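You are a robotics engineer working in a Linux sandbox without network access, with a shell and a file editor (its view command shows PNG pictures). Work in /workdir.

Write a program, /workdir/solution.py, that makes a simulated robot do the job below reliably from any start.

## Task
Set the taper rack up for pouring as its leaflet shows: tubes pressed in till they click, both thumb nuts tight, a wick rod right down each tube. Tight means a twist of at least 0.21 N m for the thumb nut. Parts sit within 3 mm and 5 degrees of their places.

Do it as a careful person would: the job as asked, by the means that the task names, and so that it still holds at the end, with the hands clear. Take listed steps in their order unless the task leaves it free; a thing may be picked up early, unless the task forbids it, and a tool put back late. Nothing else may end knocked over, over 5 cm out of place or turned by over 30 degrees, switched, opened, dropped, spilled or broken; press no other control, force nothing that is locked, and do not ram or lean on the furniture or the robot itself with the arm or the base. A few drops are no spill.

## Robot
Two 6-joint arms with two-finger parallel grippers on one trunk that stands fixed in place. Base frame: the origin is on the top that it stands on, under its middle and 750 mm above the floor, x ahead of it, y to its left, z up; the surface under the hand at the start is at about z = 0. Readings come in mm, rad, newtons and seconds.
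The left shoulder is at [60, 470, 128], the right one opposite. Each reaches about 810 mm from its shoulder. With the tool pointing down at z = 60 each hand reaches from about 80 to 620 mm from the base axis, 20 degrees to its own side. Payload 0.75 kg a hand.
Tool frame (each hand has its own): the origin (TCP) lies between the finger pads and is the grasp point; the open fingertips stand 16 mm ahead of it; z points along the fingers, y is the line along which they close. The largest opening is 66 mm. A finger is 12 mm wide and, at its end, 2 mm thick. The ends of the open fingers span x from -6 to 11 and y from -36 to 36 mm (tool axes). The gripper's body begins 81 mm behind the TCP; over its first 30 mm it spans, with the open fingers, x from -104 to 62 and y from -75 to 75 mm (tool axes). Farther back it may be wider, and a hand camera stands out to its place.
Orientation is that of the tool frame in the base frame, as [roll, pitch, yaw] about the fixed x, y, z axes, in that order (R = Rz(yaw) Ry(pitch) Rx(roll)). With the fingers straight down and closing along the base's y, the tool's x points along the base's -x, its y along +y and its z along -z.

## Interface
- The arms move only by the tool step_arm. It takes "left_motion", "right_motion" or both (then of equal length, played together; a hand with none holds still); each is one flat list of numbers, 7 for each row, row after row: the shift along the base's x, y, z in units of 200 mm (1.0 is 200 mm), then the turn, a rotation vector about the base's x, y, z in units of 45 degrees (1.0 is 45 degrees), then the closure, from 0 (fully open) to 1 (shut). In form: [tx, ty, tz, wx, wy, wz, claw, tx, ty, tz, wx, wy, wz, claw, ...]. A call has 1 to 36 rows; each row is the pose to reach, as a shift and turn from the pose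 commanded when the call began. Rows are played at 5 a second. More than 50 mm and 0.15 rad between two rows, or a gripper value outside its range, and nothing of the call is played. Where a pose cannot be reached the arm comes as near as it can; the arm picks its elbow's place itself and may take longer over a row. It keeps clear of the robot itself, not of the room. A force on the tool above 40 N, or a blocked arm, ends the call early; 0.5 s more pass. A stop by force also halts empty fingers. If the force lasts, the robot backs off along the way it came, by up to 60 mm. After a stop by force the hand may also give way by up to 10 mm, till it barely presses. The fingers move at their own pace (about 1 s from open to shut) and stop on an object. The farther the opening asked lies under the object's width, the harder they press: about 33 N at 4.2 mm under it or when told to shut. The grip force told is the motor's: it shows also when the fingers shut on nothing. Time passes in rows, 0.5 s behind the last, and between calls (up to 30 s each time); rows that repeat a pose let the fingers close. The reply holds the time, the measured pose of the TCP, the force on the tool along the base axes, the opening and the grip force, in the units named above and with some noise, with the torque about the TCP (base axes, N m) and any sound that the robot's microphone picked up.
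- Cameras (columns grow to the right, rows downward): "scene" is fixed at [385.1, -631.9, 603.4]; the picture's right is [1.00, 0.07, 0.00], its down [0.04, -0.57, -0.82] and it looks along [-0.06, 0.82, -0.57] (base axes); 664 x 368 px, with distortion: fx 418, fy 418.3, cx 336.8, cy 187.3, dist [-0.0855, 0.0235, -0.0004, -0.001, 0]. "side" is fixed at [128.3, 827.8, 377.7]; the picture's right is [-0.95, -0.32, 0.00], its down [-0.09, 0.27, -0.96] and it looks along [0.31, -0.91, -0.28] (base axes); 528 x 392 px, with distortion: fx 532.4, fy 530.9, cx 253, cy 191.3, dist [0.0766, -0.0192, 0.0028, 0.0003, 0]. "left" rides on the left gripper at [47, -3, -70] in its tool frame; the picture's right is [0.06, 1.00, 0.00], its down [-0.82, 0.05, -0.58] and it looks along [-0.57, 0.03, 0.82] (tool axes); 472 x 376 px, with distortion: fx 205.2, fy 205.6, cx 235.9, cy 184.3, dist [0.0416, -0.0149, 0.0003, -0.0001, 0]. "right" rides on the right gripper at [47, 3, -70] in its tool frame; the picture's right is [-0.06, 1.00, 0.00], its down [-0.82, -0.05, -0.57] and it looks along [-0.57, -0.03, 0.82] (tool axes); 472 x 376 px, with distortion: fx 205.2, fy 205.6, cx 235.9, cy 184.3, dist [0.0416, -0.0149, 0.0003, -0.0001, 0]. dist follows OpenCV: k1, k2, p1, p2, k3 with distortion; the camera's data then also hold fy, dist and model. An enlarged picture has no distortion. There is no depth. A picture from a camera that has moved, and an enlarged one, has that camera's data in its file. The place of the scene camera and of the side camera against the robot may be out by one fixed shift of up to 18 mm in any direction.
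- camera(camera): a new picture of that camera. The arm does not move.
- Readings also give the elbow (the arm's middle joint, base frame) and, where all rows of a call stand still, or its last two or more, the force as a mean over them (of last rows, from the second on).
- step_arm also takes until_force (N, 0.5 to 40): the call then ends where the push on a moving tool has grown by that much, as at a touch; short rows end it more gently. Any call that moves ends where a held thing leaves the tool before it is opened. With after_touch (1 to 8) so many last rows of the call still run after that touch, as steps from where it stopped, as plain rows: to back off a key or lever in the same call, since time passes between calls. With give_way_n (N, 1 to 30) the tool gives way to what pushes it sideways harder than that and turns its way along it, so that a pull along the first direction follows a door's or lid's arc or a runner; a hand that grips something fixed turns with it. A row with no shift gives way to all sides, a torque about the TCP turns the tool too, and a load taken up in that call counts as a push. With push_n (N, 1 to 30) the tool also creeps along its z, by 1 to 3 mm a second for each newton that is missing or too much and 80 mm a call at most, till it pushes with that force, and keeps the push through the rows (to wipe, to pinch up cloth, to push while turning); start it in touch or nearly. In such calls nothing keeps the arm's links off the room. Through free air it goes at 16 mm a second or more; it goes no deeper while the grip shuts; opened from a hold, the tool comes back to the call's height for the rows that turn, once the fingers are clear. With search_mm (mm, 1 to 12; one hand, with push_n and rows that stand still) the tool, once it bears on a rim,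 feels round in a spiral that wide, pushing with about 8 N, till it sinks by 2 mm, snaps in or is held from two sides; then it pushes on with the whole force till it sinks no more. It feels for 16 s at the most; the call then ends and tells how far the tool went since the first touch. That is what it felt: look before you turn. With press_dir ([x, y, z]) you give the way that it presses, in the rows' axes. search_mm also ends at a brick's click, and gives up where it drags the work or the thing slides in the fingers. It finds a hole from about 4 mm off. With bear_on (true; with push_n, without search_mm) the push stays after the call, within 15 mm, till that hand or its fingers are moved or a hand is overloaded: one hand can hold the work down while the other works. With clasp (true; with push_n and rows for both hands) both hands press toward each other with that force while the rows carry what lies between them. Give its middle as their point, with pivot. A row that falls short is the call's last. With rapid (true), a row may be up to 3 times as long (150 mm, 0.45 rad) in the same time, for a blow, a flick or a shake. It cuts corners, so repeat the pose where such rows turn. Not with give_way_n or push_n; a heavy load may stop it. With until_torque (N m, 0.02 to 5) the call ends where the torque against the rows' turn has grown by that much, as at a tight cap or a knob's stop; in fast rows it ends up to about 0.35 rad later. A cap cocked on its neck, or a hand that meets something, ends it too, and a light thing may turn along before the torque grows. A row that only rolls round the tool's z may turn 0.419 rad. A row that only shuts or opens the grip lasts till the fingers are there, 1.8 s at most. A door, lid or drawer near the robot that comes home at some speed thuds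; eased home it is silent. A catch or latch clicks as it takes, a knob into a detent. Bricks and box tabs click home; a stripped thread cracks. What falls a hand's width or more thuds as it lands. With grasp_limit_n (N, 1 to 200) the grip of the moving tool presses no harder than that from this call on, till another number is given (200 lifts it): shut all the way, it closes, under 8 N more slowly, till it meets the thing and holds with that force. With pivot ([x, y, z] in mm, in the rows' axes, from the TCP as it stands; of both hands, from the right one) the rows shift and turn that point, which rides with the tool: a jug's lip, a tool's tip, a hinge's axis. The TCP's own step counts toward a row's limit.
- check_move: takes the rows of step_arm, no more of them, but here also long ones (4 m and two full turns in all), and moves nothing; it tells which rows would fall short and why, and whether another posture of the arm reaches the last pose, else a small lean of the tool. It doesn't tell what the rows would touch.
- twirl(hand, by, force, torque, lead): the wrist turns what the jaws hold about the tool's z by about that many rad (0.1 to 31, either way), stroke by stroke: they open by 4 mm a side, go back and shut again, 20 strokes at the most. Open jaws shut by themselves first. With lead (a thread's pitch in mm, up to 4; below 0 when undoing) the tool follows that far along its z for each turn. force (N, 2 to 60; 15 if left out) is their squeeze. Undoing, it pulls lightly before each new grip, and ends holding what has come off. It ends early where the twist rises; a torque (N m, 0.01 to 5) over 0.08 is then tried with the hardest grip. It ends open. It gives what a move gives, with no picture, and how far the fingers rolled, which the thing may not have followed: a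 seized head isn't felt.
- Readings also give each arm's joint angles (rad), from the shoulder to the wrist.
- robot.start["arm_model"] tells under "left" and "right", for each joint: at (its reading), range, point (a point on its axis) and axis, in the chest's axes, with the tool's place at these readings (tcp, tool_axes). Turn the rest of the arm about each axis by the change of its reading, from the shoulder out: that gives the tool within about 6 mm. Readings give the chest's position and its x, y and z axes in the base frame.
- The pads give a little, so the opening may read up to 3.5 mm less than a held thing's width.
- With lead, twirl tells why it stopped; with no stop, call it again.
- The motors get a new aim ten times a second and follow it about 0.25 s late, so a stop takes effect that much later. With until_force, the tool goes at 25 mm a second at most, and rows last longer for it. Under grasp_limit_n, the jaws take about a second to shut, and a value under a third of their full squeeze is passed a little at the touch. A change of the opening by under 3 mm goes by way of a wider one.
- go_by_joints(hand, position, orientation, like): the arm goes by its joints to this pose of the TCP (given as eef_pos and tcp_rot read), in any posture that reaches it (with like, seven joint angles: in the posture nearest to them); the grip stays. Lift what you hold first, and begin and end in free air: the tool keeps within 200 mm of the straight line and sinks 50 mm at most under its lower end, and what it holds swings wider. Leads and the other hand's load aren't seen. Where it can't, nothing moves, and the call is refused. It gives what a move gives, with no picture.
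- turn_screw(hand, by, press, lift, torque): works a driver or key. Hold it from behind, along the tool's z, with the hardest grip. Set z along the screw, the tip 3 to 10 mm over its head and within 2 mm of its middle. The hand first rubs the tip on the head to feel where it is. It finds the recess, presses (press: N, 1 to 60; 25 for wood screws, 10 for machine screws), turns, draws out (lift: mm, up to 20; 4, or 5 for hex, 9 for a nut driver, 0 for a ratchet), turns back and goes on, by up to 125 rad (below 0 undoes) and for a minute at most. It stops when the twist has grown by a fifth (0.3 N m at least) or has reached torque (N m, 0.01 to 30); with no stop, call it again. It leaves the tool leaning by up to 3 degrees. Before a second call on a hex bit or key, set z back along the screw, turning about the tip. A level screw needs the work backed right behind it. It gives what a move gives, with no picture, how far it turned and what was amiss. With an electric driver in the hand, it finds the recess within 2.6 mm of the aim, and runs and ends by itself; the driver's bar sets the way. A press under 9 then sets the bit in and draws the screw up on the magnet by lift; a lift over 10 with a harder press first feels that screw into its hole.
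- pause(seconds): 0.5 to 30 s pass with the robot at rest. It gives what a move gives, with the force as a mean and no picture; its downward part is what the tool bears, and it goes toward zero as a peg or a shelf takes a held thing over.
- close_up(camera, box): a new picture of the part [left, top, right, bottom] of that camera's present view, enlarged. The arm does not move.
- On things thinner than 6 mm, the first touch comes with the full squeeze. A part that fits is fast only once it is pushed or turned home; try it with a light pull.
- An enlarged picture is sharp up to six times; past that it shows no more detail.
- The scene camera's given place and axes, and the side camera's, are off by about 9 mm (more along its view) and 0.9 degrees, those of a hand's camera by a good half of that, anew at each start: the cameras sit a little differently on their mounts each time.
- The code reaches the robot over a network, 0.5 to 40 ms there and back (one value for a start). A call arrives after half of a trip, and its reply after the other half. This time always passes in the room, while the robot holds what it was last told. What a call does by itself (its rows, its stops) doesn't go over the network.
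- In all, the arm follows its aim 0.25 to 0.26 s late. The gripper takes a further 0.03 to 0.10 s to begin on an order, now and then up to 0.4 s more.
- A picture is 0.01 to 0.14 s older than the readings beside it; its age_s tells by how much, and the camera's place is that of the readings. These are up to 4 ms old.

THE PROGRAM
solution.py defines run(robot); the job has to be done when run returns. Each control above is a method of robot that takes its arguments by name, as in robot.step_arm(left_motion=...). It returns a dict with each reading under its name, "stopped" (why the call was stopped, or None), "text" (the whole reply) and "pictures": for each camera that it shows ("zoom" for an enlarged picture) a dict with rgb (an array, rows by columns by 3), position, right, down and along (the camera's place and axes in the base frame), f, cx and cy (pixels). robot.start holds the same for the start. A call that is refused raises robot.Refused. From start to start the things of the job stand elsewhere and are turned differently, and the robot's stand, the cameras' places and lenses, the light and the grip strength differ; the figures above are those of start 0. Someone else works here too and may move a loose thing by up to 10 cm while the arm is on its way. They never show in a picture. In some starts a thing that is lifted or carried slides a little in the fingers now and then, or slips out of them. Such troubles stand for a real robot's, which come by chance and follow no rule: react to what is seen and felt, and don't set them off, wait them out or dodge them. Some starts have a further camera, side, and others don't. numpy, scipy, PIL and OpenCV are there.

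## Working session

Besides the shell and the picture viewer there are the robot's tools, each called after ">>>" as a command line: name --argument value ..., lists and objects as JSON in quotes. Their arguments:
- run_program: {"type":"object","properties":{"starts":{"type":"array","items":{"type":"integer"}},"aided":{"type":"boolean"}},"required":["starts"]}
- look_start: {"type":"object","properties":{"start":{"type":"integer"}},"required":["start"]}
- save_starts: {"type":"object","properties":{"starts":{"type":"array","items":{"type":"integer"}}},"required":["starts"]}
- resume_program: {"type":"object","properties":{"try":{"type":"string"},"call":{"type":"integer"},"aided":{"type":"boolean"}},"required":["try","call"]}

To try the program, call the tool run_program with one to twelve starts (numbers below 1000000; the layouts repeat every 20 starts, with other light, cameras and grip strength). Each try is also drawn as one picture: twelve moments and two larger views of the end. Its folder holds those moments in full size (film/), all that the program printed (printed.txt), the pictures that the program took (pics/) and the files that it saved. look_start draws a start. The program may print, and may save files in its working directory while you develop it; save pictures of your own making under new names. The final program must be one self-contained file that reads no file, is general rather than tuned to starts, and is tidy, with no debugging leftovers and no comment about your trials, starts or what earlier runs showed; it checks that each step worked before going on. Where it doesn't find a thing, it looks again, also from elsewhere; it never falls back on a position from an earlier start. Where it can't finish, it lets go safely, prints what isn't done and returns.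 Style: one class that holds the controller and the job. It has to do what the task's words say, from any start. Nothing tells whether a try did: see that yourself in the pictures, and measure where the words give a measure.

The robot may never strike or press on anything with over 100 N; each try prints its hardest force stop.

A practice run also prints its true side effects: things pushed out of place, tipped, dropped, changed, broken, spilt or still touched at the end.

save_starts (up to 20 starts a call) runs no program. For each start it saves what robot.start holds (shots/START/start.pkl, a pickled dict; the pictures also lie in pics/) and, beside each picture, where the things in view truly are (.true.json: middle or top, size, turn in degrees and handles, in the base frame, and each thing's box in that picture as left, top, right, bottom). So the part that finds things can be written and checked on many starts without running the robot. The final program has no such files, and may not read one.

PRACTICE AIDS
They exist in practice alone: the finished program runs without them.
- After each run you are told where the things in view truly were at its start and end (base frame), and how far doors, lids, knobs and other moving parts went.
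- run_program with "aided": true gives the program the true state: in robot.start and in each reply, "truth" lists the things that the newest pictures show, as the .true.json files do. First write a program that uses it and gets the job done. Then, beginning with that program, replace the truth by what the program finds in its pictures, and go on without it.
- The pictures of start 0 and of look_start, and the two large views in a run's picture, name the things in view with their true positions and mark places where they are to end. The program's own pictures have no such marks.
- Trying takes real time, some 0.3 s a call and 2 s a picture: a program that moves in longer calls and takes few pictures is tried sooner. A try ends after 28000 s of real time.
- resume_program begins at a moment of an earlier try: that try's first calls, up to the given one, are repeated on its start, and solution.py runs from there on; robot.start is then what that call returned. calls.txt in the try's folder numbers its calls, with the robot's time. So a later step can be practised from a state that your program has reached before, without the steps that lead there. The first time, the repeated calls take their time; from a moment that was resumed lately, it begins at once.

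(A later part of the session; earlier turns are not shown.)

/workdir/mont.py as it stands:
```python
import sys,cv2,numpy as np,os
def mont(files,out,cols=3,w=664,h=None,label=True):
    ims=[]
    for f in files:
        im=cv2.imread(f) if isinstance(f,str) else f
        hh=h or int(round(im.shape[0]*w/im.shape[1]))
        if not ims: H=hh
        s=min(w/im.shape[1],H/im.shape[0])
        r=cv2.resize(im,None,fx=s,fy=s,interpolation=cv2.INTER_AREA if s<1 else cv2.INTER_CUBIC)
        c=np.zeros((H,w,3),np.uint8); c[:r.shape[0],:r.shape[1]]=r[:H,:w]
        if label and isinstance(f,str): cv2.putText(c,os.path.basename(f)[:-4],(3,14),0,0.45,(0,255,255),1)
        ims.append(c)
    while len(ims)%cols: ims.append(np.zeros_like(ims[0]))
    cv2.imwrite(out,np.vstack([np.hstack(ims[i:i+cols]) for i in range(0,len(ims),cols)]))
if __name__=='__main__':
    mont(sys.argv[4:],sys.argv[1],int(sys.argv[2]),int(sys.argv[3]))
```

```bash
cd /workdir && cat old/src_019/6steps.py; cat x_drop.py; cat t5.py t6.py; cat p1.py rd.sh
```

```text
    # Gripping and carrying

    def obstacles(self, but=None, axis=None):
        """Points on everything that stands on the table, but for one thing and for what is gripped at an upright axis."""
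        points = np.vstack([self.extent(thing) for thing in self.things if thing is not but and thing.pose is not None])
        return points if axis is None else points[np.linalg.norm(points[:, :2] - axis[:2], axis=1) > 13]

    def best_pose(self, arm, poses, gap, points, most=580, height=0):
        """Of (cost, pose) pairs, the cheapest one that the arm reaches, also that much higher, with room for the hand."""
        points, rated = points[np.linalg.norm(points - poses[0][1][:3, 3], axis=1) < 230], []
        for cost, goal in poses:
            length = stretch(arm, raised(goal, height))
            if length < most:
                room = min(clearance(raised(goal, z), gap, points) for z in (0, 12, 30, 60))
                rated.append((cost + max(0, length - 555) / 40 + max(0, 9 - room) / 3 + 10 * (room < 1), goal))
        best = np.inf, None
        for cost, goal in sorted(rated, key=lambda pair: pair[0]):
            if cost >= best[0]:
                break
            angles, miss = posture(arm, goal)
            cost += 3 * max(0, 0.4 - angles[WRIST])
            if miss < 1 and angles[ELBOW] < 2.75 and cost < best[0]:
                best = cost, goal
        return best

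    def around(self, arm, point, tilts, span=150):
        """(cost, pose) pairs for the TCP at a point, facing all ways, with these tilts in degrees."""
        return [(abs(off) / 120 + tilt / 40, pose(point, tool_axes(bearing(arm, point) + off * DEG, tilt * DEG)))
                for tilt in tilts for off in range(-span, span + 1, 10)]

    def grasp(self, arm, goal, gap, shape, where, tip, width, but=None):
        """Comes down on a part that stands at pose where, shuts the fingers and checks what they hold."""
        arm.claw, grip = 1 - gap / 66, inv(where) @ goal
        self.approach(arm, leaned(arm, raised(goal, 45)))
        shots = [self.shoot(arm), self.shoot(arm, carry(where, surface(shape[1])))]
        lever = adjoint(pose(grip[:3, 3]))
        where, share = self.spot(shape, where, lever @ spread(0.6, 1.8) @ lever.T, shots, but)
        if share < 0.42:
            raise RuntimeError('the part is no longer where it was seen')
        goal = pose(carry(where, grip[:3, 3]), turn(UP * apart(goal, where @ grip)[2]) @ goal[:3, :3])
        self.settle(arm, leaned(arm, raised(goal, 34)), (0, 0, 0), 1.0)
        if self.travel(arm, goal, 6, until_force=10)['stopped']:
            raise RuntimeError('the fingers met something on the way down')
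        if np.linalg.norm(apart(self.tool(arm), goal)[3:5]) > 2.5:
            self.settle(arm, goal, (0, 0, 0), 1.3)
        self.jaws(arm, 0, grasp_limit_n=200)
        if not width - 4.5 < self.sense(arm, 'finger_gap') < width + 2:
            raise RuntimeError('the fingers did not shut on the part')
        held = inv(self.tool(arm)) @ where
        held[1, 3] -= carry(held, grip[:3, 3])[1]
        arm.load = SimpleNamespace(shape=shape, held=held, width=width, own_tip=np.array(tip, float), tip=carry(held, tip))

    def lift(self, arm, height):
        self.travel(arm, leaned(arm, raised(self.tool(arm), height), self.lowest(arm), 595), 7)

    def holds(self, arm):
        return arm.load is not None and self.sense(arm, 'finger_gap') > arm.load.width - 6

    def check_load(self, arm, shots, cov):
        """Measures how the part lies in the fingers."""
        load = arm.load
        if not self.holds(arm):
            raise RuntimeError('the part has left the fingers')
        lever = adjoint(pose(inv(load.held)[:3, 3]))
        seen, share, _ = self.fit(load.shape, inv(arm.mount) @ load.held, lever @ cov @ lever.T, shots)
        if share > 0.45:
            load.held = arm.mount @ seen
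            load.tip = carry(load.held, load.own_tip)
        return share > 0.45

    def upright(self, arm, goal, seat):
        """The tool pose nearest to goal that holds the part along the seat's z with its tip at the seat."""
        axis = goal[:3, :3] @ arm.load.held[:3, 2]
        axes = turn(unit(np.cross(axis, seat[:3, 2])) * np.arccos(min(1, axis @ seat[:3, 2]))) @ goal[:3, :3]
        return pose(seat[:3, 3] - axes @ arm.load.tip, axes)

    def tip_from(self, arm, seat):
        return carry(inv(seat) @ self.tool(arm), self.lowest(arm))

    def release(self, arm, gap, height=45):
        self.jaws(arm, gap)
        arm.load = None
        self.lift(arm, height)

    def standing_parts(self, arm, block):
        """Poses of the parts that stand in a block."""
        found = [entry for entry in self.slots(block, self.inspect(arm, block)) if entry[0] > 0.52]
        if not found:
            raise RuntimeError(f'the {block.name} is empty')
        block.parts = [(block.parts[0][0], slot) for _, slot, _ in found]
        return [where for _, _, where in found]

    def plan_pick(self, arm, places, tilt, depth, gap):
        """Cost, number and tool pose of the handiest of these upright parts, gripped that far under its top."""
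        plans = []
        for k, where in enumerate(places):
            poses = self.around(arm, carry(where, (0, 0, -depth)), [tilt])
            cost, goal = self.best_pose(arm, poses, gap, self.obstacles(axis=where[:3, 3]), 590, 40)
            plans.append((cost + reach(arm, where[:3, 3]) / 200, k, goal))
        return min(plans, key=lambda plan: plan[0])

    def take_from(self, arm, block, goal, depth, gap, length, width):
        """Takes a part out of a block, with the tool tilted as at the goal."""
        places = self.standing_parts(arm, block)
        _, k, pick = self.plan_pick(arm, places, np.arccos(-goal[2, 2]) / DEG, depth, gap)
        if pick is None:
            raise RuntimeError(f'the {block.name} is out of reach')
        part = block.parts.pop(k)
        try:
            self.grasp(arm, pick, gap, part[0], places[k], (0, 0, -length), width)
        finally:
            block.parts += [] if arm.load else [part]
        self.lift(arm, 45)

    def add_to_rack(self, shape, place):
        self.rack.shape = joined(self.rack.shape, shape, place)

    def on_rack(self, x, z):
        return self.rack.pose @ pose((x, 0, z))

    def check_seat(self, arm, shape, place, cov, points=((0, 0, 0),)):
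        """How far these points of a part lie above their place on the rack; None if the part does not show there."""
        seat = self.rack.pose @ pose(place)
        shots = [self.shoot(arm, carry(seat, surface(joined(shape, shape, 12 * UP)[1])))]
        where, share = self.spot(shape, seat, cov, shots)
        return carry(inv(seat) @ where, points)[:, 2].max() if share > 0.5 else None

    # The rack: drawn a little toward the robot where its posts or holes are out of easy reach

    def strain(self, where):
        """By how much the work on a rack that stands there lies beyond the arms' easy reach."""
        posts, holes = (carry(where, [(x, 0, 0) for x in xs]) for xs in (POSTS, HOLES))
        rods = self.where(self.rod_block)[:3, 3]
        far = [np.min([reach(arm, posts) for arm in self.arms], 0).max(), reach(self.left, holes).max(),
               np.min([np.maximum(reach(arm, holes), reach(arm, rods)) for arm in self.arms], 0).max()]
        return np.maximum(np.array(far) - (527, 605, 700), 0) @ (2, 1, 1)

    def plan_swing(self):
        """The post to draw and the rack's pose once it has swung round its other end; None to leave the rack."""
        rack, here, points = self.rack, self.where(self.rack), self.obstacles(but=self.rack)
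        gap = footprint_gap(rack, here, points).min()
        plans = [(self.strain(here) - 30, None)]
        for x, way in itertools.product(POSTS, (-1, 1)):
            heel = here @ pose((-1.1 * x, 0, 0))
            for angle in range(2, 25):
                there = heel @ flat(0, 0, way * angle * DEG) @ inv(heel) @ here
                off, room = apart(rack.home, there), footprint_gap(rack, there, points).min()
                if room < min(gap, 4) or np.linalg.norm(off[3:]) > 43 or abs(off[2]) > 24 * DEG:
                    break
                plans.append((self.strain(there) + 0.3 * angle + 0.8 * max(0, min(gap, 20) - room), (x, there)))
        return min(plans, key=lambda plan: plan[0])[1]

    def plan_post(self, arm, x):
        point = self.on_rack(x, 46)[:3, 3]
        return self.best_pose(arm, self.around(arm, point, range(10, 46, 5), 90), 44, self.obstacles(axis=point), height=45)

    def swing_rack(self):
        rack = self.rack
        for _ in range(3):
            plan = self.plan_swing()
            if plan is None:
                return
            arm = min(self.arms, key=lambda arm: self.plan_post(arm, plan[0])[0])
            self.inspect(arm, rack)
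            x, place = self.plan_swing() or plan
            pick = self.plan_post(arm, x)[1]
            if pick is None:
                raise RuntimeError('the rack is out of reach')
            self.grasp(arm, pick, 44, rack.shape, rack.pose, (x, 0, 0), 16, rack)
            goal = raised(place @ inv(arm.load.held), 2)
            for _ in range(3):
                left = apart(self.tool(arm), goal)
                if np.linalg.norm(left[3:5]) < 4 or self.step(arm, np.linspace(0 * left, left, 16)[1:], until_force=25)['stopped']:
                    break
            self.suppose(rack, self.state[rack.slot] + apart(self.where(rack), self.tool(arm) @ arm.load.held)[[3, 4, 2]], (8, 8, 0.08))
            self.release(arm, 60)
            self.inspect(arm, rack)

    # Tubes

    def set_tube(self, x):
        arm, depth = self.left, 15
        poses = self.around(arm, carry(self.where(self.rack), (x, 0, TUBE_TOP - depth)), range(0, 41, 5), 90)
        goal = self.best_pose(arm, poses, 30, self.obstacles(), height=30)[1]
        if goal is None:
            raise RuntimeError('the rack is out of reach')
        if not arm.load:
            self.take_from(arm, self.tube_block, goal, depth, 40, TUBE_LENGTH, 22)
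        seat = self.where(self.rack) @ pose((x, 0, BASE_TOP))
        self.fly(arm, leaned(arm, self.upright(arm, goal, raised(seat, 28)), arm.load.tip), until_force=10)
        shots = self.look(arm, self.rack, carry(seat, surface([box((-50, -50, 0), (50, 50, 0)), drum(0, 0, 0, 125, 12)])))
        if not shots:
            self.inspect(arm, self.rack)
            raise RuntimeError('the rack was not where it had been seen')
        self.check_load(arm, shots, spread((3, 3, 0.01), (2, 2, 6)))
        seat, latched = self.on_rack(x, BASE_TOP), self.latched
        self.settle(arm, self.upright(arm, goal, raised(seat, 4)), arm.load.tip)
        for depth, force in ((26, 9), (8, 12)):
            self.sink(arm, depth, force)
            if self.latched > latched:
                self.release(arm, 30)
                self.tubes_in.append(x)
                self.add_to_rack(tube_shape(), (x, 0, TUBE_TOP))
                return
        raise RuntimeError('the tube does not click in')

    def press_tubes(self):
        """Presses on one tube after the other, by its rim or its rod, till all that were heard to pop out have clicked again."""
        arm, tips = self.left, np.array([3.0, 0.0, 16.0])
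        for x in self.tubes_in[::-1] * 2:
            if self.latched >= len(self.tubes_in):
                return
            top, gap = (ROD_TOP, 2) if x in self.rods_in else (TUBE_TOP, 13)
            arm.claw = 1 - gap / 66
            self.inspect(arm, self.rack)
            point = self.on_rack(x, top + 3)[:3, 3]
            poses = [(cost, goal @ pose(-tips)) for cost, goal in self.around(arm, point, range(0, 31, 3), 90)]
            goal = self.best_pose(arm, poses, gap, self.obstacles(axis=point), 590, 12)[1]
            if goal is None:
                raise RuntimeError('a tube is out of reach')
            self.fly(arm, leaned(arm, raised(goal, 25), tips))
            self.settle(arm, raised(goal, 9), tips)
            self.sink(arm, 24, 11)
            self.lift(arm, 40)
        if self.latched < len(self.tubes_in):
            raise RuntimeError('a tube that has popped out does not click in again')
def experiment(s):
    s.truths=lambda r:None
    s.survey();L,R=s.left,s.right;rng=np.random.default_rng(int(s.state[s.rack.slot][0]))
    def drop(arm,goal):
        s.travel(arm,goal);s.jaws(arm,50);arm.load=None;s.call('pause',seconds=2.0);arm.claw=0;s.rise(arm)
    for k,(h,dx,dy) in enumerate(((20,0,0),(90,0,0),(110,-90,-50))):
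        s.take_from(L,s.tube_block,pose(axes=tool_axes(0,10*DEG)),15,40,96,22)
        drop(L,pose((dx,dy,h))@s.tool(L)) if k<2 else (s.rise(L),drop(L,pose((dx,dy,0))@s.tool(L)))
    for k,(h,dx,dy) in enumerate(((15,0,0),(80,0,0),(110,-90,60))):
        s.take_from(R,s.rod_block,pose(axes=tool_axes(0,35*DEG)),9,26,126,12)
        drop(R,pose((dx,dy,h))@s.tool(R)) if k<2 else (s.rise(R),drop(R,pose((dx,dy,0))@s.tool(R)))
    for k,nut in enumerate(s.nuts):
        try:
            arm=s.nearest_arm(nut.pose[:3,3]);s.take_nut(arm,nut,[30]);s.rise(arm);T=s.tool(arm);p=s.free_place([arm]);az=bearing(arm,p)
            s.fly(arm,pose(p+(0,0,(40,130)[k]),tool_axes(az,(-40,-40)[k]*DEG)));drop(arm,s.tool(arm))
        except RuntimeError as e:print('nut',e);s.recover()
    try:s.take_trough();arm=s.carrier();s.rise(arm);drop(arm,s.tool(arm))
    except RuntimeError as e:print('trough',e);s.recover()
    seen={}
    for hand,*place in SURVEY:
        s.park(R if hand=='left' else L);s.tag='over';s.overview(hand,*place)
        for t in s.log[-1]['r']['truth']:
            if t['name'] in('mould tube','wick rod','thumb nut','pouring trough'):seen[t['name'],tuple(t['centre'])]=t
    for (name,c),t in seen.items():
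        print(name,t['centre'],t['yaw'],t['tilt'],t['foot_top_z'])
        if t['tilt']<5 and name in('mould tube','wick rod') or c[2]<0:continue
        p=np.array(c);arm=s.nearest_arm(p);s.tag=(name,t)
        s.view(arm,p,210,bearing(arm,p));s.shoot(arm);h={'thumb nut':25,'pouring trough':130}.get(name,70);s.shoot(arm,p+surface([box((-h,-h,0),(h,h,0))]))
    s.check('end')
from lay import *
def fake(s):
    st=pickle.load(open(f'shots/{s}/start.pkl','rb'));j=Job(SimpleNamespace(start=st))
    def put(t,x,y,yaw):j.state[t.slot]=x,y,yaw*DEG;t.pose=j.where(t)
    for t,n in((j.rack,'rack base'),(j.trough,'pouring trough')):r=truth(s,n)[0];put(t,*r['centre'][:2],r['yaw'])
    for t,n in((j.tube_block,'mould tube'),(j.rod_block,'wick rod')):r=truth(s,n);put(t,*np.mean([q['centre'][:2] for q in r],0),r[0]['yaw'])
    for t,r in zip(j.nuts,truth(s,'thumb nut')):put(t,*r['centre'][:2],0)
    return j
def over(self,where):
    posts,holes=(carry(where,[(x,0,0) for x in xs]) for xs in (POSTS,HOLES));rods=self.where(self.rod_block)[:3,3]
    return np.array([np.min([reach(a,posts) for a in self.arms],0).max(),reach(self.left,holes).max(),np.min([np.maximum(reach(a,holes),reach(a,rods)+35) for a in self.arms],0).max()])
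if __name__=='__main__':
  for s in range(20):
    j=fake(s);P=j.obstacles(but=j.rack);here=j.state[j.rack.slot];tm=[j.where(j.trough)[:3,3]]
    out=[over(j,flat(*here))]
    for D,A in((45,27),(130,60)):
        C=[np.array([x,y,a*DEG]) for x in range(-130,131,10) for y in range(-130,131,10) for a in range(-60,61,6) if np.hypot(x,y)<=D and abs(a)<=A]
        cost=[np.maximum(over(j,flat(*(here+c)))-(535,590,635),0)@(2,1,1)+.12*np.hypot(*c[:2])+abs(c[2])/DEG*.2 for c in C]
        g0=footprint_gap(j.rack,flat(*here),P).min();t0=footprint_gap(j.rack,flat(*here),tm)[0]
        for k in np.argsort(cost):
            c=C[k]
            if min(footprint_gap(j.rack,flat(*(here+c*f)),P).min() for f in(.25,.5,.75,1))>=min(18,g0) and footprint_gap(j.rack,flat(*(here+c)),tm)[0]>=min(t0,65):break
        out+=[c*(1,1,1/DEG),over(j,flat(*(here+c)))]
    print(s,*[o.round().astype(int) for o in out],'gap %.0f trough %.0f'%(g0,t0))
from t5 import *
for s in map(int,sys.argv[1:]):
    j=fake(s);j.rack.home=j.where(j.rack);t0=time.time();o=''
    for _ in range(3):
        p=j.plan_swing()
        if p is None:break
        x,p=p;a=min(j.arms,key=lambda a:j.plan_post(a,x)[0]);c,g=j.plan_post(a,x)
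        d=apart(j.where(j.rack),p)[[3,4,2]];j.state[j.rack.slot]+=d;j.rack.pose=p;o+='%s %s t%.0f c%.1f '%((d*(1,1,1/DEG)).round(),a.hand[0],np.arccos(-g[2,2])/DEG,c)
    t1=time.time()-t0
    for x in HOLES:j.add_to_rack(tube_shape(),(x,0,TUBE_TOP))
    j.tube_block.parts=[]
    a,pk,pl=j.plan_trough(j.arms);P=j.obstacles(but=j.trough);tr='%s t%.0f room %.0f'%(a.hand[0],np.arccos(-pk[2,2])/DEG,clearance(pk,60,P));j.trough.pose=None;j.add_to_rack(trough_shape(),(0,0,SHOULDER_TOP))
    N=[]
    for x in POSTS:
        a=j.nearest_arm(carry(j.where(j.rack),(x,0,0)));N+=[a.hand[0]+'%.0f'%reach(a,carry(j.where(j.rack),(x,0,0)))+str([round(float(j.plan_nut(a,n,[0])[0]),1) for n in j.nuts if n.pose is not None])]
    for n in j.nuts:n.pose=None
    R=[];t0=time.time()
    for x in sorted(HOLES,key=lambda x:-reach(j.right,carry(j.where(j.rack),(x,0,0)))):
        c,a,g=j.plan_rod(x)
        if g is None or np.isinf(c):R+=['none'];continue
        t=np.arccos(-g[2,2])/DEG
        _,k,pk=j.plan_pick(a,[j.where(j.rod_block)@pose(sl) for _,sl in j.rod_block.parts],t,9,26);j.rod_block.parts.pop(k);j.add_to_rack(rod_shape(),(x,0,ROD_TOP))
        R+=['%s%.0f/%.1f(q%.1f,%.1f s%.0f)'%(a.hand[0],t,c,posture(a,pk)[0][4],posture(a,g)[0][4],stretch(a,g))]
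    print(s,o,'trough',tr,'nuts',*N,'\n     rods',*R,'%.1fs'%(time.time()-t0))
import re
def sub(f,a,b):
    s=open(f).read();assert s.count(a)==1,(f,a,s.count(a));open(f,'w').write(s.replace(a,b))
def between(f,a,b,new):
    s=open(f).read();i=s.index(a);j=s.index(b,i) if b else len(s);open(f,'w').write(s[:i]+new+s[j:])
#!/bin/bash
# rd.sh run from_pattern to_pattern
sed -n "/$2/,/${3:-ZZZZ}/p" /workdir/runs/$1/out.txt | cut -c1-${W:-170}
```

```bash
cd /workdir && ls runs | tr '\n' ' '; for r in runs/018*; do echo == $r; grep -n -E "^[a-z_]+:|Error|left the|slid|thud" $r/out.txt | cut -c1-190 | head -14; done; cat lay.py lib.py | head -80
```

```text
002_start11 003_start0 004_start0 004_start4 005_start0 005_start4 006_start4 007_start0 007_start13 007_start16 007_start4 008_start4 009_start4 010_start4 011_start16 011_start2 011_start4 011_start7 012_start4 013_start4 014_start16 015_start2 015_start3 016_start17 016_start3 016_start9 017_start0 017_start7 018_start21 018_start26 018_start30 018_start32 018_start33 018_start35 019_start17 019_start3 == runs/018_start21
75:set_tube: the tube does not click in
105:set_trough: the fingers met something on the way down
110:set_trough: the fingers met something on the way down
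115:set_trough: the fingers met something on the way down
258:set_rod: the rod met something on the way down
263:set_rod: the rod met something on the way down
== runs/018_start26
101:set_trough: the trough does not go down over the studs
107:set_trough: the trough does not go down over the studs
147:set_nut: the rack is not to be seen
195:set_nut: the rack is not to be seen
216:set_nut: the rack is not to be seen
236:set_nut: the rack is not to be seen
256:set_nut: the rack is not to be seen
276:set_nut: the rack is not to be seen
302:    raise RuntimeError(f'the {thing.name} is not to be seen')
303:RuntimeError: the rack is not to be seen
== runs/018_start30
22:#48 t80    step_arm STOP stopped in row 12 (right hand): the held thing left the tool HEARD None
112:#201 t363    step_arm STOP stopped in row 1 (left hand): the held thing left the tool HEARD None
114:set_nut: the part has left the fingers
150:set_nut: no loose nut is known
151:set_nut: no loose nut is known
152:set_nut: no loose nut is known
153:set_nut: no loose nut is known
154:set_nut: no loose nut is known
155:set_nut: no loose nut is known
178:    raise RuntimeError('no loose nut is known')
179:RuntimeError: no loose nut is known
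== runs/018_start32
== runs/018_start33
66:#110 t185    step_arm STOP stopped in row 2 (left hand): the held thing left the tool HEARD None
68:set_tube: the part has left the fingers
112:IndexError: list index out of range
== runs/018_start35
98:set_trough: the part is no longer where it was seen
267:ValueError: min() iterable argument is empty
from lib import *
def truth(s,name):
    d={tuple(t['centre']):t for f in glob.glob(f'/workdir/shots/{s%20}/pics/*.true.json') for t in json.load(open(f))['things'] if t['name']==name}
    return list(d.values())
if __name__=='__main__':
  SL,SR=np.array([60,470]),np.array([60,-470]);D=lambda p,S:np.linalg.norm(np.array(p)[...,:2]-S,axis=-1).round().astype(int)
  ims=[]
  for s in range(20):
    r=truth(s,'rack base')[0];W=flat(*r['centre'][:2],wrap(r['yaw']*DEG-1.3,np.pi)+1.3)
    P=carry(W,[(x,0,0) for x in(-115,-60,60,115)]);N=[t['centre'] for t in truth(s,'thumb nut')];Rr=[t['centre'] for t in truth(s,'wick rod')];T=truth(s,'pouring trough')
    print(s,'yaw',round(heading(W[:3,0])/DEG),'L',D(P,SL),'R',D(P,SR),'nuts',[(int(D(n,SL)),int(D(n,SR))) for n in N],'rods L',D(Rr,SL).max(),'R',D(Rr,SR).max(),'trough',[(int(D(t['centre'],SL)),int(D(t['centre'],SR))) for t in T])
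    im=np.full((400,330,3),255,'u1');px=lambda p:np.round((np.array(p)[...,:2]*(1,-1)+(0,480))/2).astype('i4')
    for nm,c in(('rack base',(0,0,0)),('pouring trough',(0,0,255)),('tube block',(0,140,200)),('rod block',(0,160,0)),('thumb nut',(200,0,200)),('taper rack leaflet',(150,150,150))):
        for t in truth(s,nm):cv2.polylines(im,[px(carry(flat(*t['centre'][:2],t['yaw']*DEG),np.array([(1,1,0),(1,-1,0),(-1,-1,0),(-1,1,0)])*t['size']/2))],True,c,2)
    for S in(SL,SR):cv2.circle(im,tuple(px(S).tolist()),280,(255,150,0),1)
    cv2.putText(im,str(s),(3,390),0,.7,(0,0,0),2);ims.append(im)
  mont(ims,'pics/m.png',7,280)
import pickle,time,glob,sys,json
exec(compile(''.join(open(_f).read() for _f in sorted(glob.glob('/workdir/src/[1-7]*.py'))),'src','exec'))
from mont import mont
np.set_printoptions(precision=2,suppress=True,linewidth=200)
def gam(p,g=.7):return np.ascontiguousarray((255*(p['rgb'][:,:,::-1]/255.)**g).astype('u1'))
def rd(r,h):return pose(r[h+'_eef_pos'],Rotation.from_euler('xyz',r[h+'_tcp_rot']).as_matrix())
def load(run):return pickle.load(open(f'/workdir/runs/{run}/log.pkl','rb')),pickle.load(open(f'/workdir/runs/{run}/pics.pkl','rb'))
def load(run):
    P=pickle.load(open(f'/workdir/runs/{run}/pics.pkl','rb'))
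    for p in P:
        if p['rgb'].ndim<3:p['rgb']=cv2.imdecode(p['rgb'],1)
    return pickle.load(open(f'/workdir/runs/{run}/log.pkl','rb')),P
def shot_of(p):
    s=dict(p,image=p['rgb'].astype('f4'),zoom=p['f']/205.2);s['mask']=finger_mask(s,p['mount'],p['r'][p['hand']+'_finger_gap']);return s
def draw(p,items,s=2):
    im=cv2.resize(gam(p,.65),None,fx=s,fy=s,interpolation=cv2.INTER_CUBIC)
    for (shape,seen,bl),col in zip(items,[(0,255,0),(255,0,255),(255,255,0),(0,0,255),(0,255,255)]*9):
        X=carry(seen,visible_edges(shape,seen,bl)[0]);X=X[in_view(p,X)]
        for u in pixels(p,X):cv2.circle(im,(int(round((u[0]+.5)*s-.5)),int(round((u[1]+.5)*s-.5))),1,col,-1)
    cv2.putText(im,str(p['n']),(5,25),0,.9,(0,255,255),2);return im
def show(run,ns,cols=3,w=620,out='pics/m.png'):
    L,P=load(run);F=pickle.load(open(f'/workdir/runs/{run}/fits.pkl','rb'))
    return [draw(shot_of(p),[(f['shape'],f['seen'],f['blockers']) for f in F if p['n'] in f['ns']]) if 'mount' in p else gam(p) for p in P if p['n'] in ns]
def ofit(shape,e,cov,shots,bl=()):
    rng=np.random.default_rng(0)
    st=[e]+search(shape,e,cov,shots[0],bl,rng);b=max((refine(shape,x,e,cov,shots[:1],bl) for x in st),key=lambda f:f[1])
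    return refine(shape,b[0],e,cov,shots,bl)
def tune(mk,x0,cases,steps=(.5,.25,.1)):
    x=np.array(x0,float);sc=lambda x:np.mean([refine(mk(*x),st,e,c,sh,bl)[1] for st,e,c,sh,bl in cases]);b=sc(x);print('start',b)
    for d in steps:
        for _ in range(4):
            imp=0
            for i in range(len(x)):
                for sg in(1,-1):
                    y=x.copy();y[i]+=sg*d;v=sc(y)
                    if v>b+1e-4:x,b,imp=y,v,1
            if not imp:break
    print(x,b);return x
def trace(run,a,b,h):
    for l in pickle.load(open(f'/workdir/runs/{run}/log.pkl','rb')):
        r=l['r'];m=l['kw'].get(h+'_motion')
        if a<=l['n']<=b and m:print(l['n'],len(m)//7,np.array(m[-7:-4])*200,'%.2f'%m[-1],r[h+'_eef_pos'],r[h+'_ft_force'],r[h+'_finger_gap'],r[h+'_joint angles'],r.get('heard') or '',r.get('stopped') or '',[k for k in r if not k.startswith(('left_','right_','chest','text','stopped','clock','heard','left j','right j'))])
```

```bash
cd /workdir && sed -n '245,275p' runs/018_start21/out.txt | cut -c1-190; echo; sed -n '108,116p' runs/018_start30/out.txt | cut -c1-190;  sed -n '62,70p' runs/018_start33/out.txt | cut -c1-190; grep -h -E "rod height|nut height|trough height|twist" runs/01[78]*/out.txt | tr '\n' ';' | cut -c1-1800
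```

```text
#502 t925 locate right rod block True 0.91 [ 362.56 -201.17   37.6 ] moved [ 0.01  0.05 -0.02 -0.56  0.11  0.11]
#502 t925   spot 0.13 [ 0.31 -2.47  0.   -4.32 -0.5   0.01]
#502 t925   spot 0.12 [ 1.81 -2.19  0.   -3.82 -3.16 -0.03]
#502 t925   spot 0.71 [ 0.92 -0.31 -0.   -0.53 -1.76 -0.03]
#502 t925   spot 0.76 [ 1.12 -0.6   0.   -1.18 -2.27  0.01]
#506 t930   spot 0.80 [-0.26 -0.25 -0.   -0.55 -0.57  1.28]
#508 t934   settle 2 [ 0.1  -1.05 -0.53] stretch 406 tilt 25
#510 t938   grasp miss [-0.13 -0.07  0.1   0.7  -0.84  2.88] held [-2.49 -0.16 -6.98]
#511 t940   lift 45 [-0.35 -0.19 -0.15 -1.73  0.08 47.94] gap 10.3 grip 31.7 F [ 0.4  0.3 -2.8]
#515 t944 locate right rack True 0.74 [383.28  21.23 104.14] moved [0.01 0.02 0.26 0.79 0.81 0.35]
#516 t944   load 0.66 [-0.04 -0.2   0.    0.77 -0.15 -0.24] tip [ 48.06   1.82 108.68]
#524 t960   settle 6 [-1.46  0.07 -0.69] stretch 569 tilt 25
#525 t965    step_arm STOP stopped in row 18 (right hand): until_force HEARD pop
set_rod: the rod met something on the way down
#529 t968 locate right rack True 0.75 [383.43  21.25 104.13] moved [-0.02  0.04 -0.   -0.24 -0.27  0.11]
#530 t968   load 0.68 [-0.37 -0.57 -0.    0.14  0.07 -0.13] tip [ 46.83   1.08 109.37]
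#534 t976   settle 2 [-0.25 -0.52 -1.33] stretch 570 tilt 24
#535 t981    step_arm STOP stopped in row 18 (right hand): until_force HEARD None
set_rod: the rod met something on the way down
#539 t984 locate right rack True 0.75 [383.37  21.39 104.18] moved [0.   0.01 0.06 0.09 0.08 0.26]
#540 t984   load 0.70 [-0.55  0.61 -0.    0.14  0.11 -0.01] tip [ 47.95  -0.01 108.9 ]
#546 t996   settle 4 [ 0.64 -1.16 -1.03] stretch 568 tilt 25
#547 t1001   tip [ -0.46   0.76 -78.41]
#549 t1004   lift 45 [ 1.12 -0.53 -0.1  -0.94  0.19 58.52] gap 26.4 grip 0.1 F [-2.5 -2.5 -1.7]
#550 t1004   spot 0.81 [-0.96 -0.34 -0.   -0.18  0.21  1.42]
rod height 1.4218074686335456
#550 t1004 ===== press_tubes ()
#554 t1012 locate left rack True 0.65 [383.8   20.27 104.24] moved [ 0.04  0.25  0.11 -2.47  0.02  0.12]
#562 t1031   settle 7 [-0.55  0.19  0.01] stretch 556 tilt 0
#563 t1034    step_arm STOP stopped in row 12 (left hand): until_force HEARD None
#563 t1034   sink (24, 11) [  0.21   0.58 -10.41] F [-2.9  3.7 -1.8] latched 3

#195 t352   spot 0.78 [ 0.09 -0.04  0.   -0.13 -0.2   0.57]
#197 t356   settle 2 [-0.23  0.5   0.05] stretch 272 tilt 0
#199 t360   grasp miss [ 0.05 -0.03 -0.02 -0.09 -0.72  0.55] held [ 0.41  0.02 20.48]
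#200 t362   lift 45 [-0.07 -0.07 -0.08 -0.09  0.36 44.96] gap 0.0 grip 19.4 F [ 0.5 -0.1 -2.6]
#201 t363    step_arm STOP stopped in row 1 (left hand): the held thing left the tool HEARD None
#205 t367 locate left rack True 0.74 [381.34  52.63 101.82] moved [-0.07  0.02  0.03  0.55 -1.5   0.6 ]
set_nut: the part has left the fingers
#210 t374 locate left nut True 0.73 [185.83  56.74  -5.85] moved [ 0.02 -0.01 -0.02  0.14  0.84  0.14]
#213 t377   spot 0.78 [ 0.16 -0.07  0.    0.1  -0.17  0.  ]
#104 t174   spot 0.74 [-0.03  0.02  0.   -0.11  0.14 -0.3 ]
#105 t177   settle 1 [ 0.12 -0.25 -1.58] stretch 453 tilt 0
#107 t180   grasp miss [ 0.01 -0.15 -0.22 -0.7  -0.47 -0.92] held [  0.01   0.   -15.62]
#108 t182   lift 45 [ 0.05  0.19  0.04 -0.49  0.84 46.02] gap 20.5 grip 32.4 F [ 0.1  0.2 -2.6]
#110 t185    step_arm STOP stopped in row 2 (left hand): the held thing left the tool HEARD None
#113 t193 locate left rack True 0.89 [343.99 107.95   8.17] moved [-0.05 -0.    0.1  -0.13 -0.47  0.67]
set_tube: the part has left the fingers
#118 t198 locate left tube block True 0.86 [375.62 268.21  67.68] moved [ 0.18 -0.03 -0.23  0.74  1.2  -0.78]
#118 t198   spot 0.23 [-0.45  0.21  0.    0.45  0.86 -0.07]
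twist 0.31;twist 0.31;twist 0.325;twist 0.31;trough height 0.09379818950151225;nut height -0.0327377564246234;twist 0.28500000000000003;nut height -0.055192217835326574;twist 0.32;rod height -1.2629689410940728;rod height 1.3789371370617403;rod height 1.4218074686335456;rod height 1.6444766438519878;trough height 19.796878242721775;    print('twist', self.persist(self.set_nut, x, tries=6));trough height 0.029382625553502253;nut height -0.40404252874701285;twist 0.305;    print('twist', self.persist(self.set_nut, x, tries=6));trough height 0.3186710552215395;nut height -0.14682982892691143;twist 0.27999999999999997;nut height 0.3094163133001331;twist 0.34500000000000003;rod height None;rod height 1.3656669706584807;rod height 1.0824119355543473;rod height 2.726089736523477;trough height 0.2914386097763052;nut height -0.033000185620608136;twist 0.3;nut height -0.4681355885527978;twist 0.32;rod height 2.3751997361165706;rod height 2.2395994577460385;rod height None;
```

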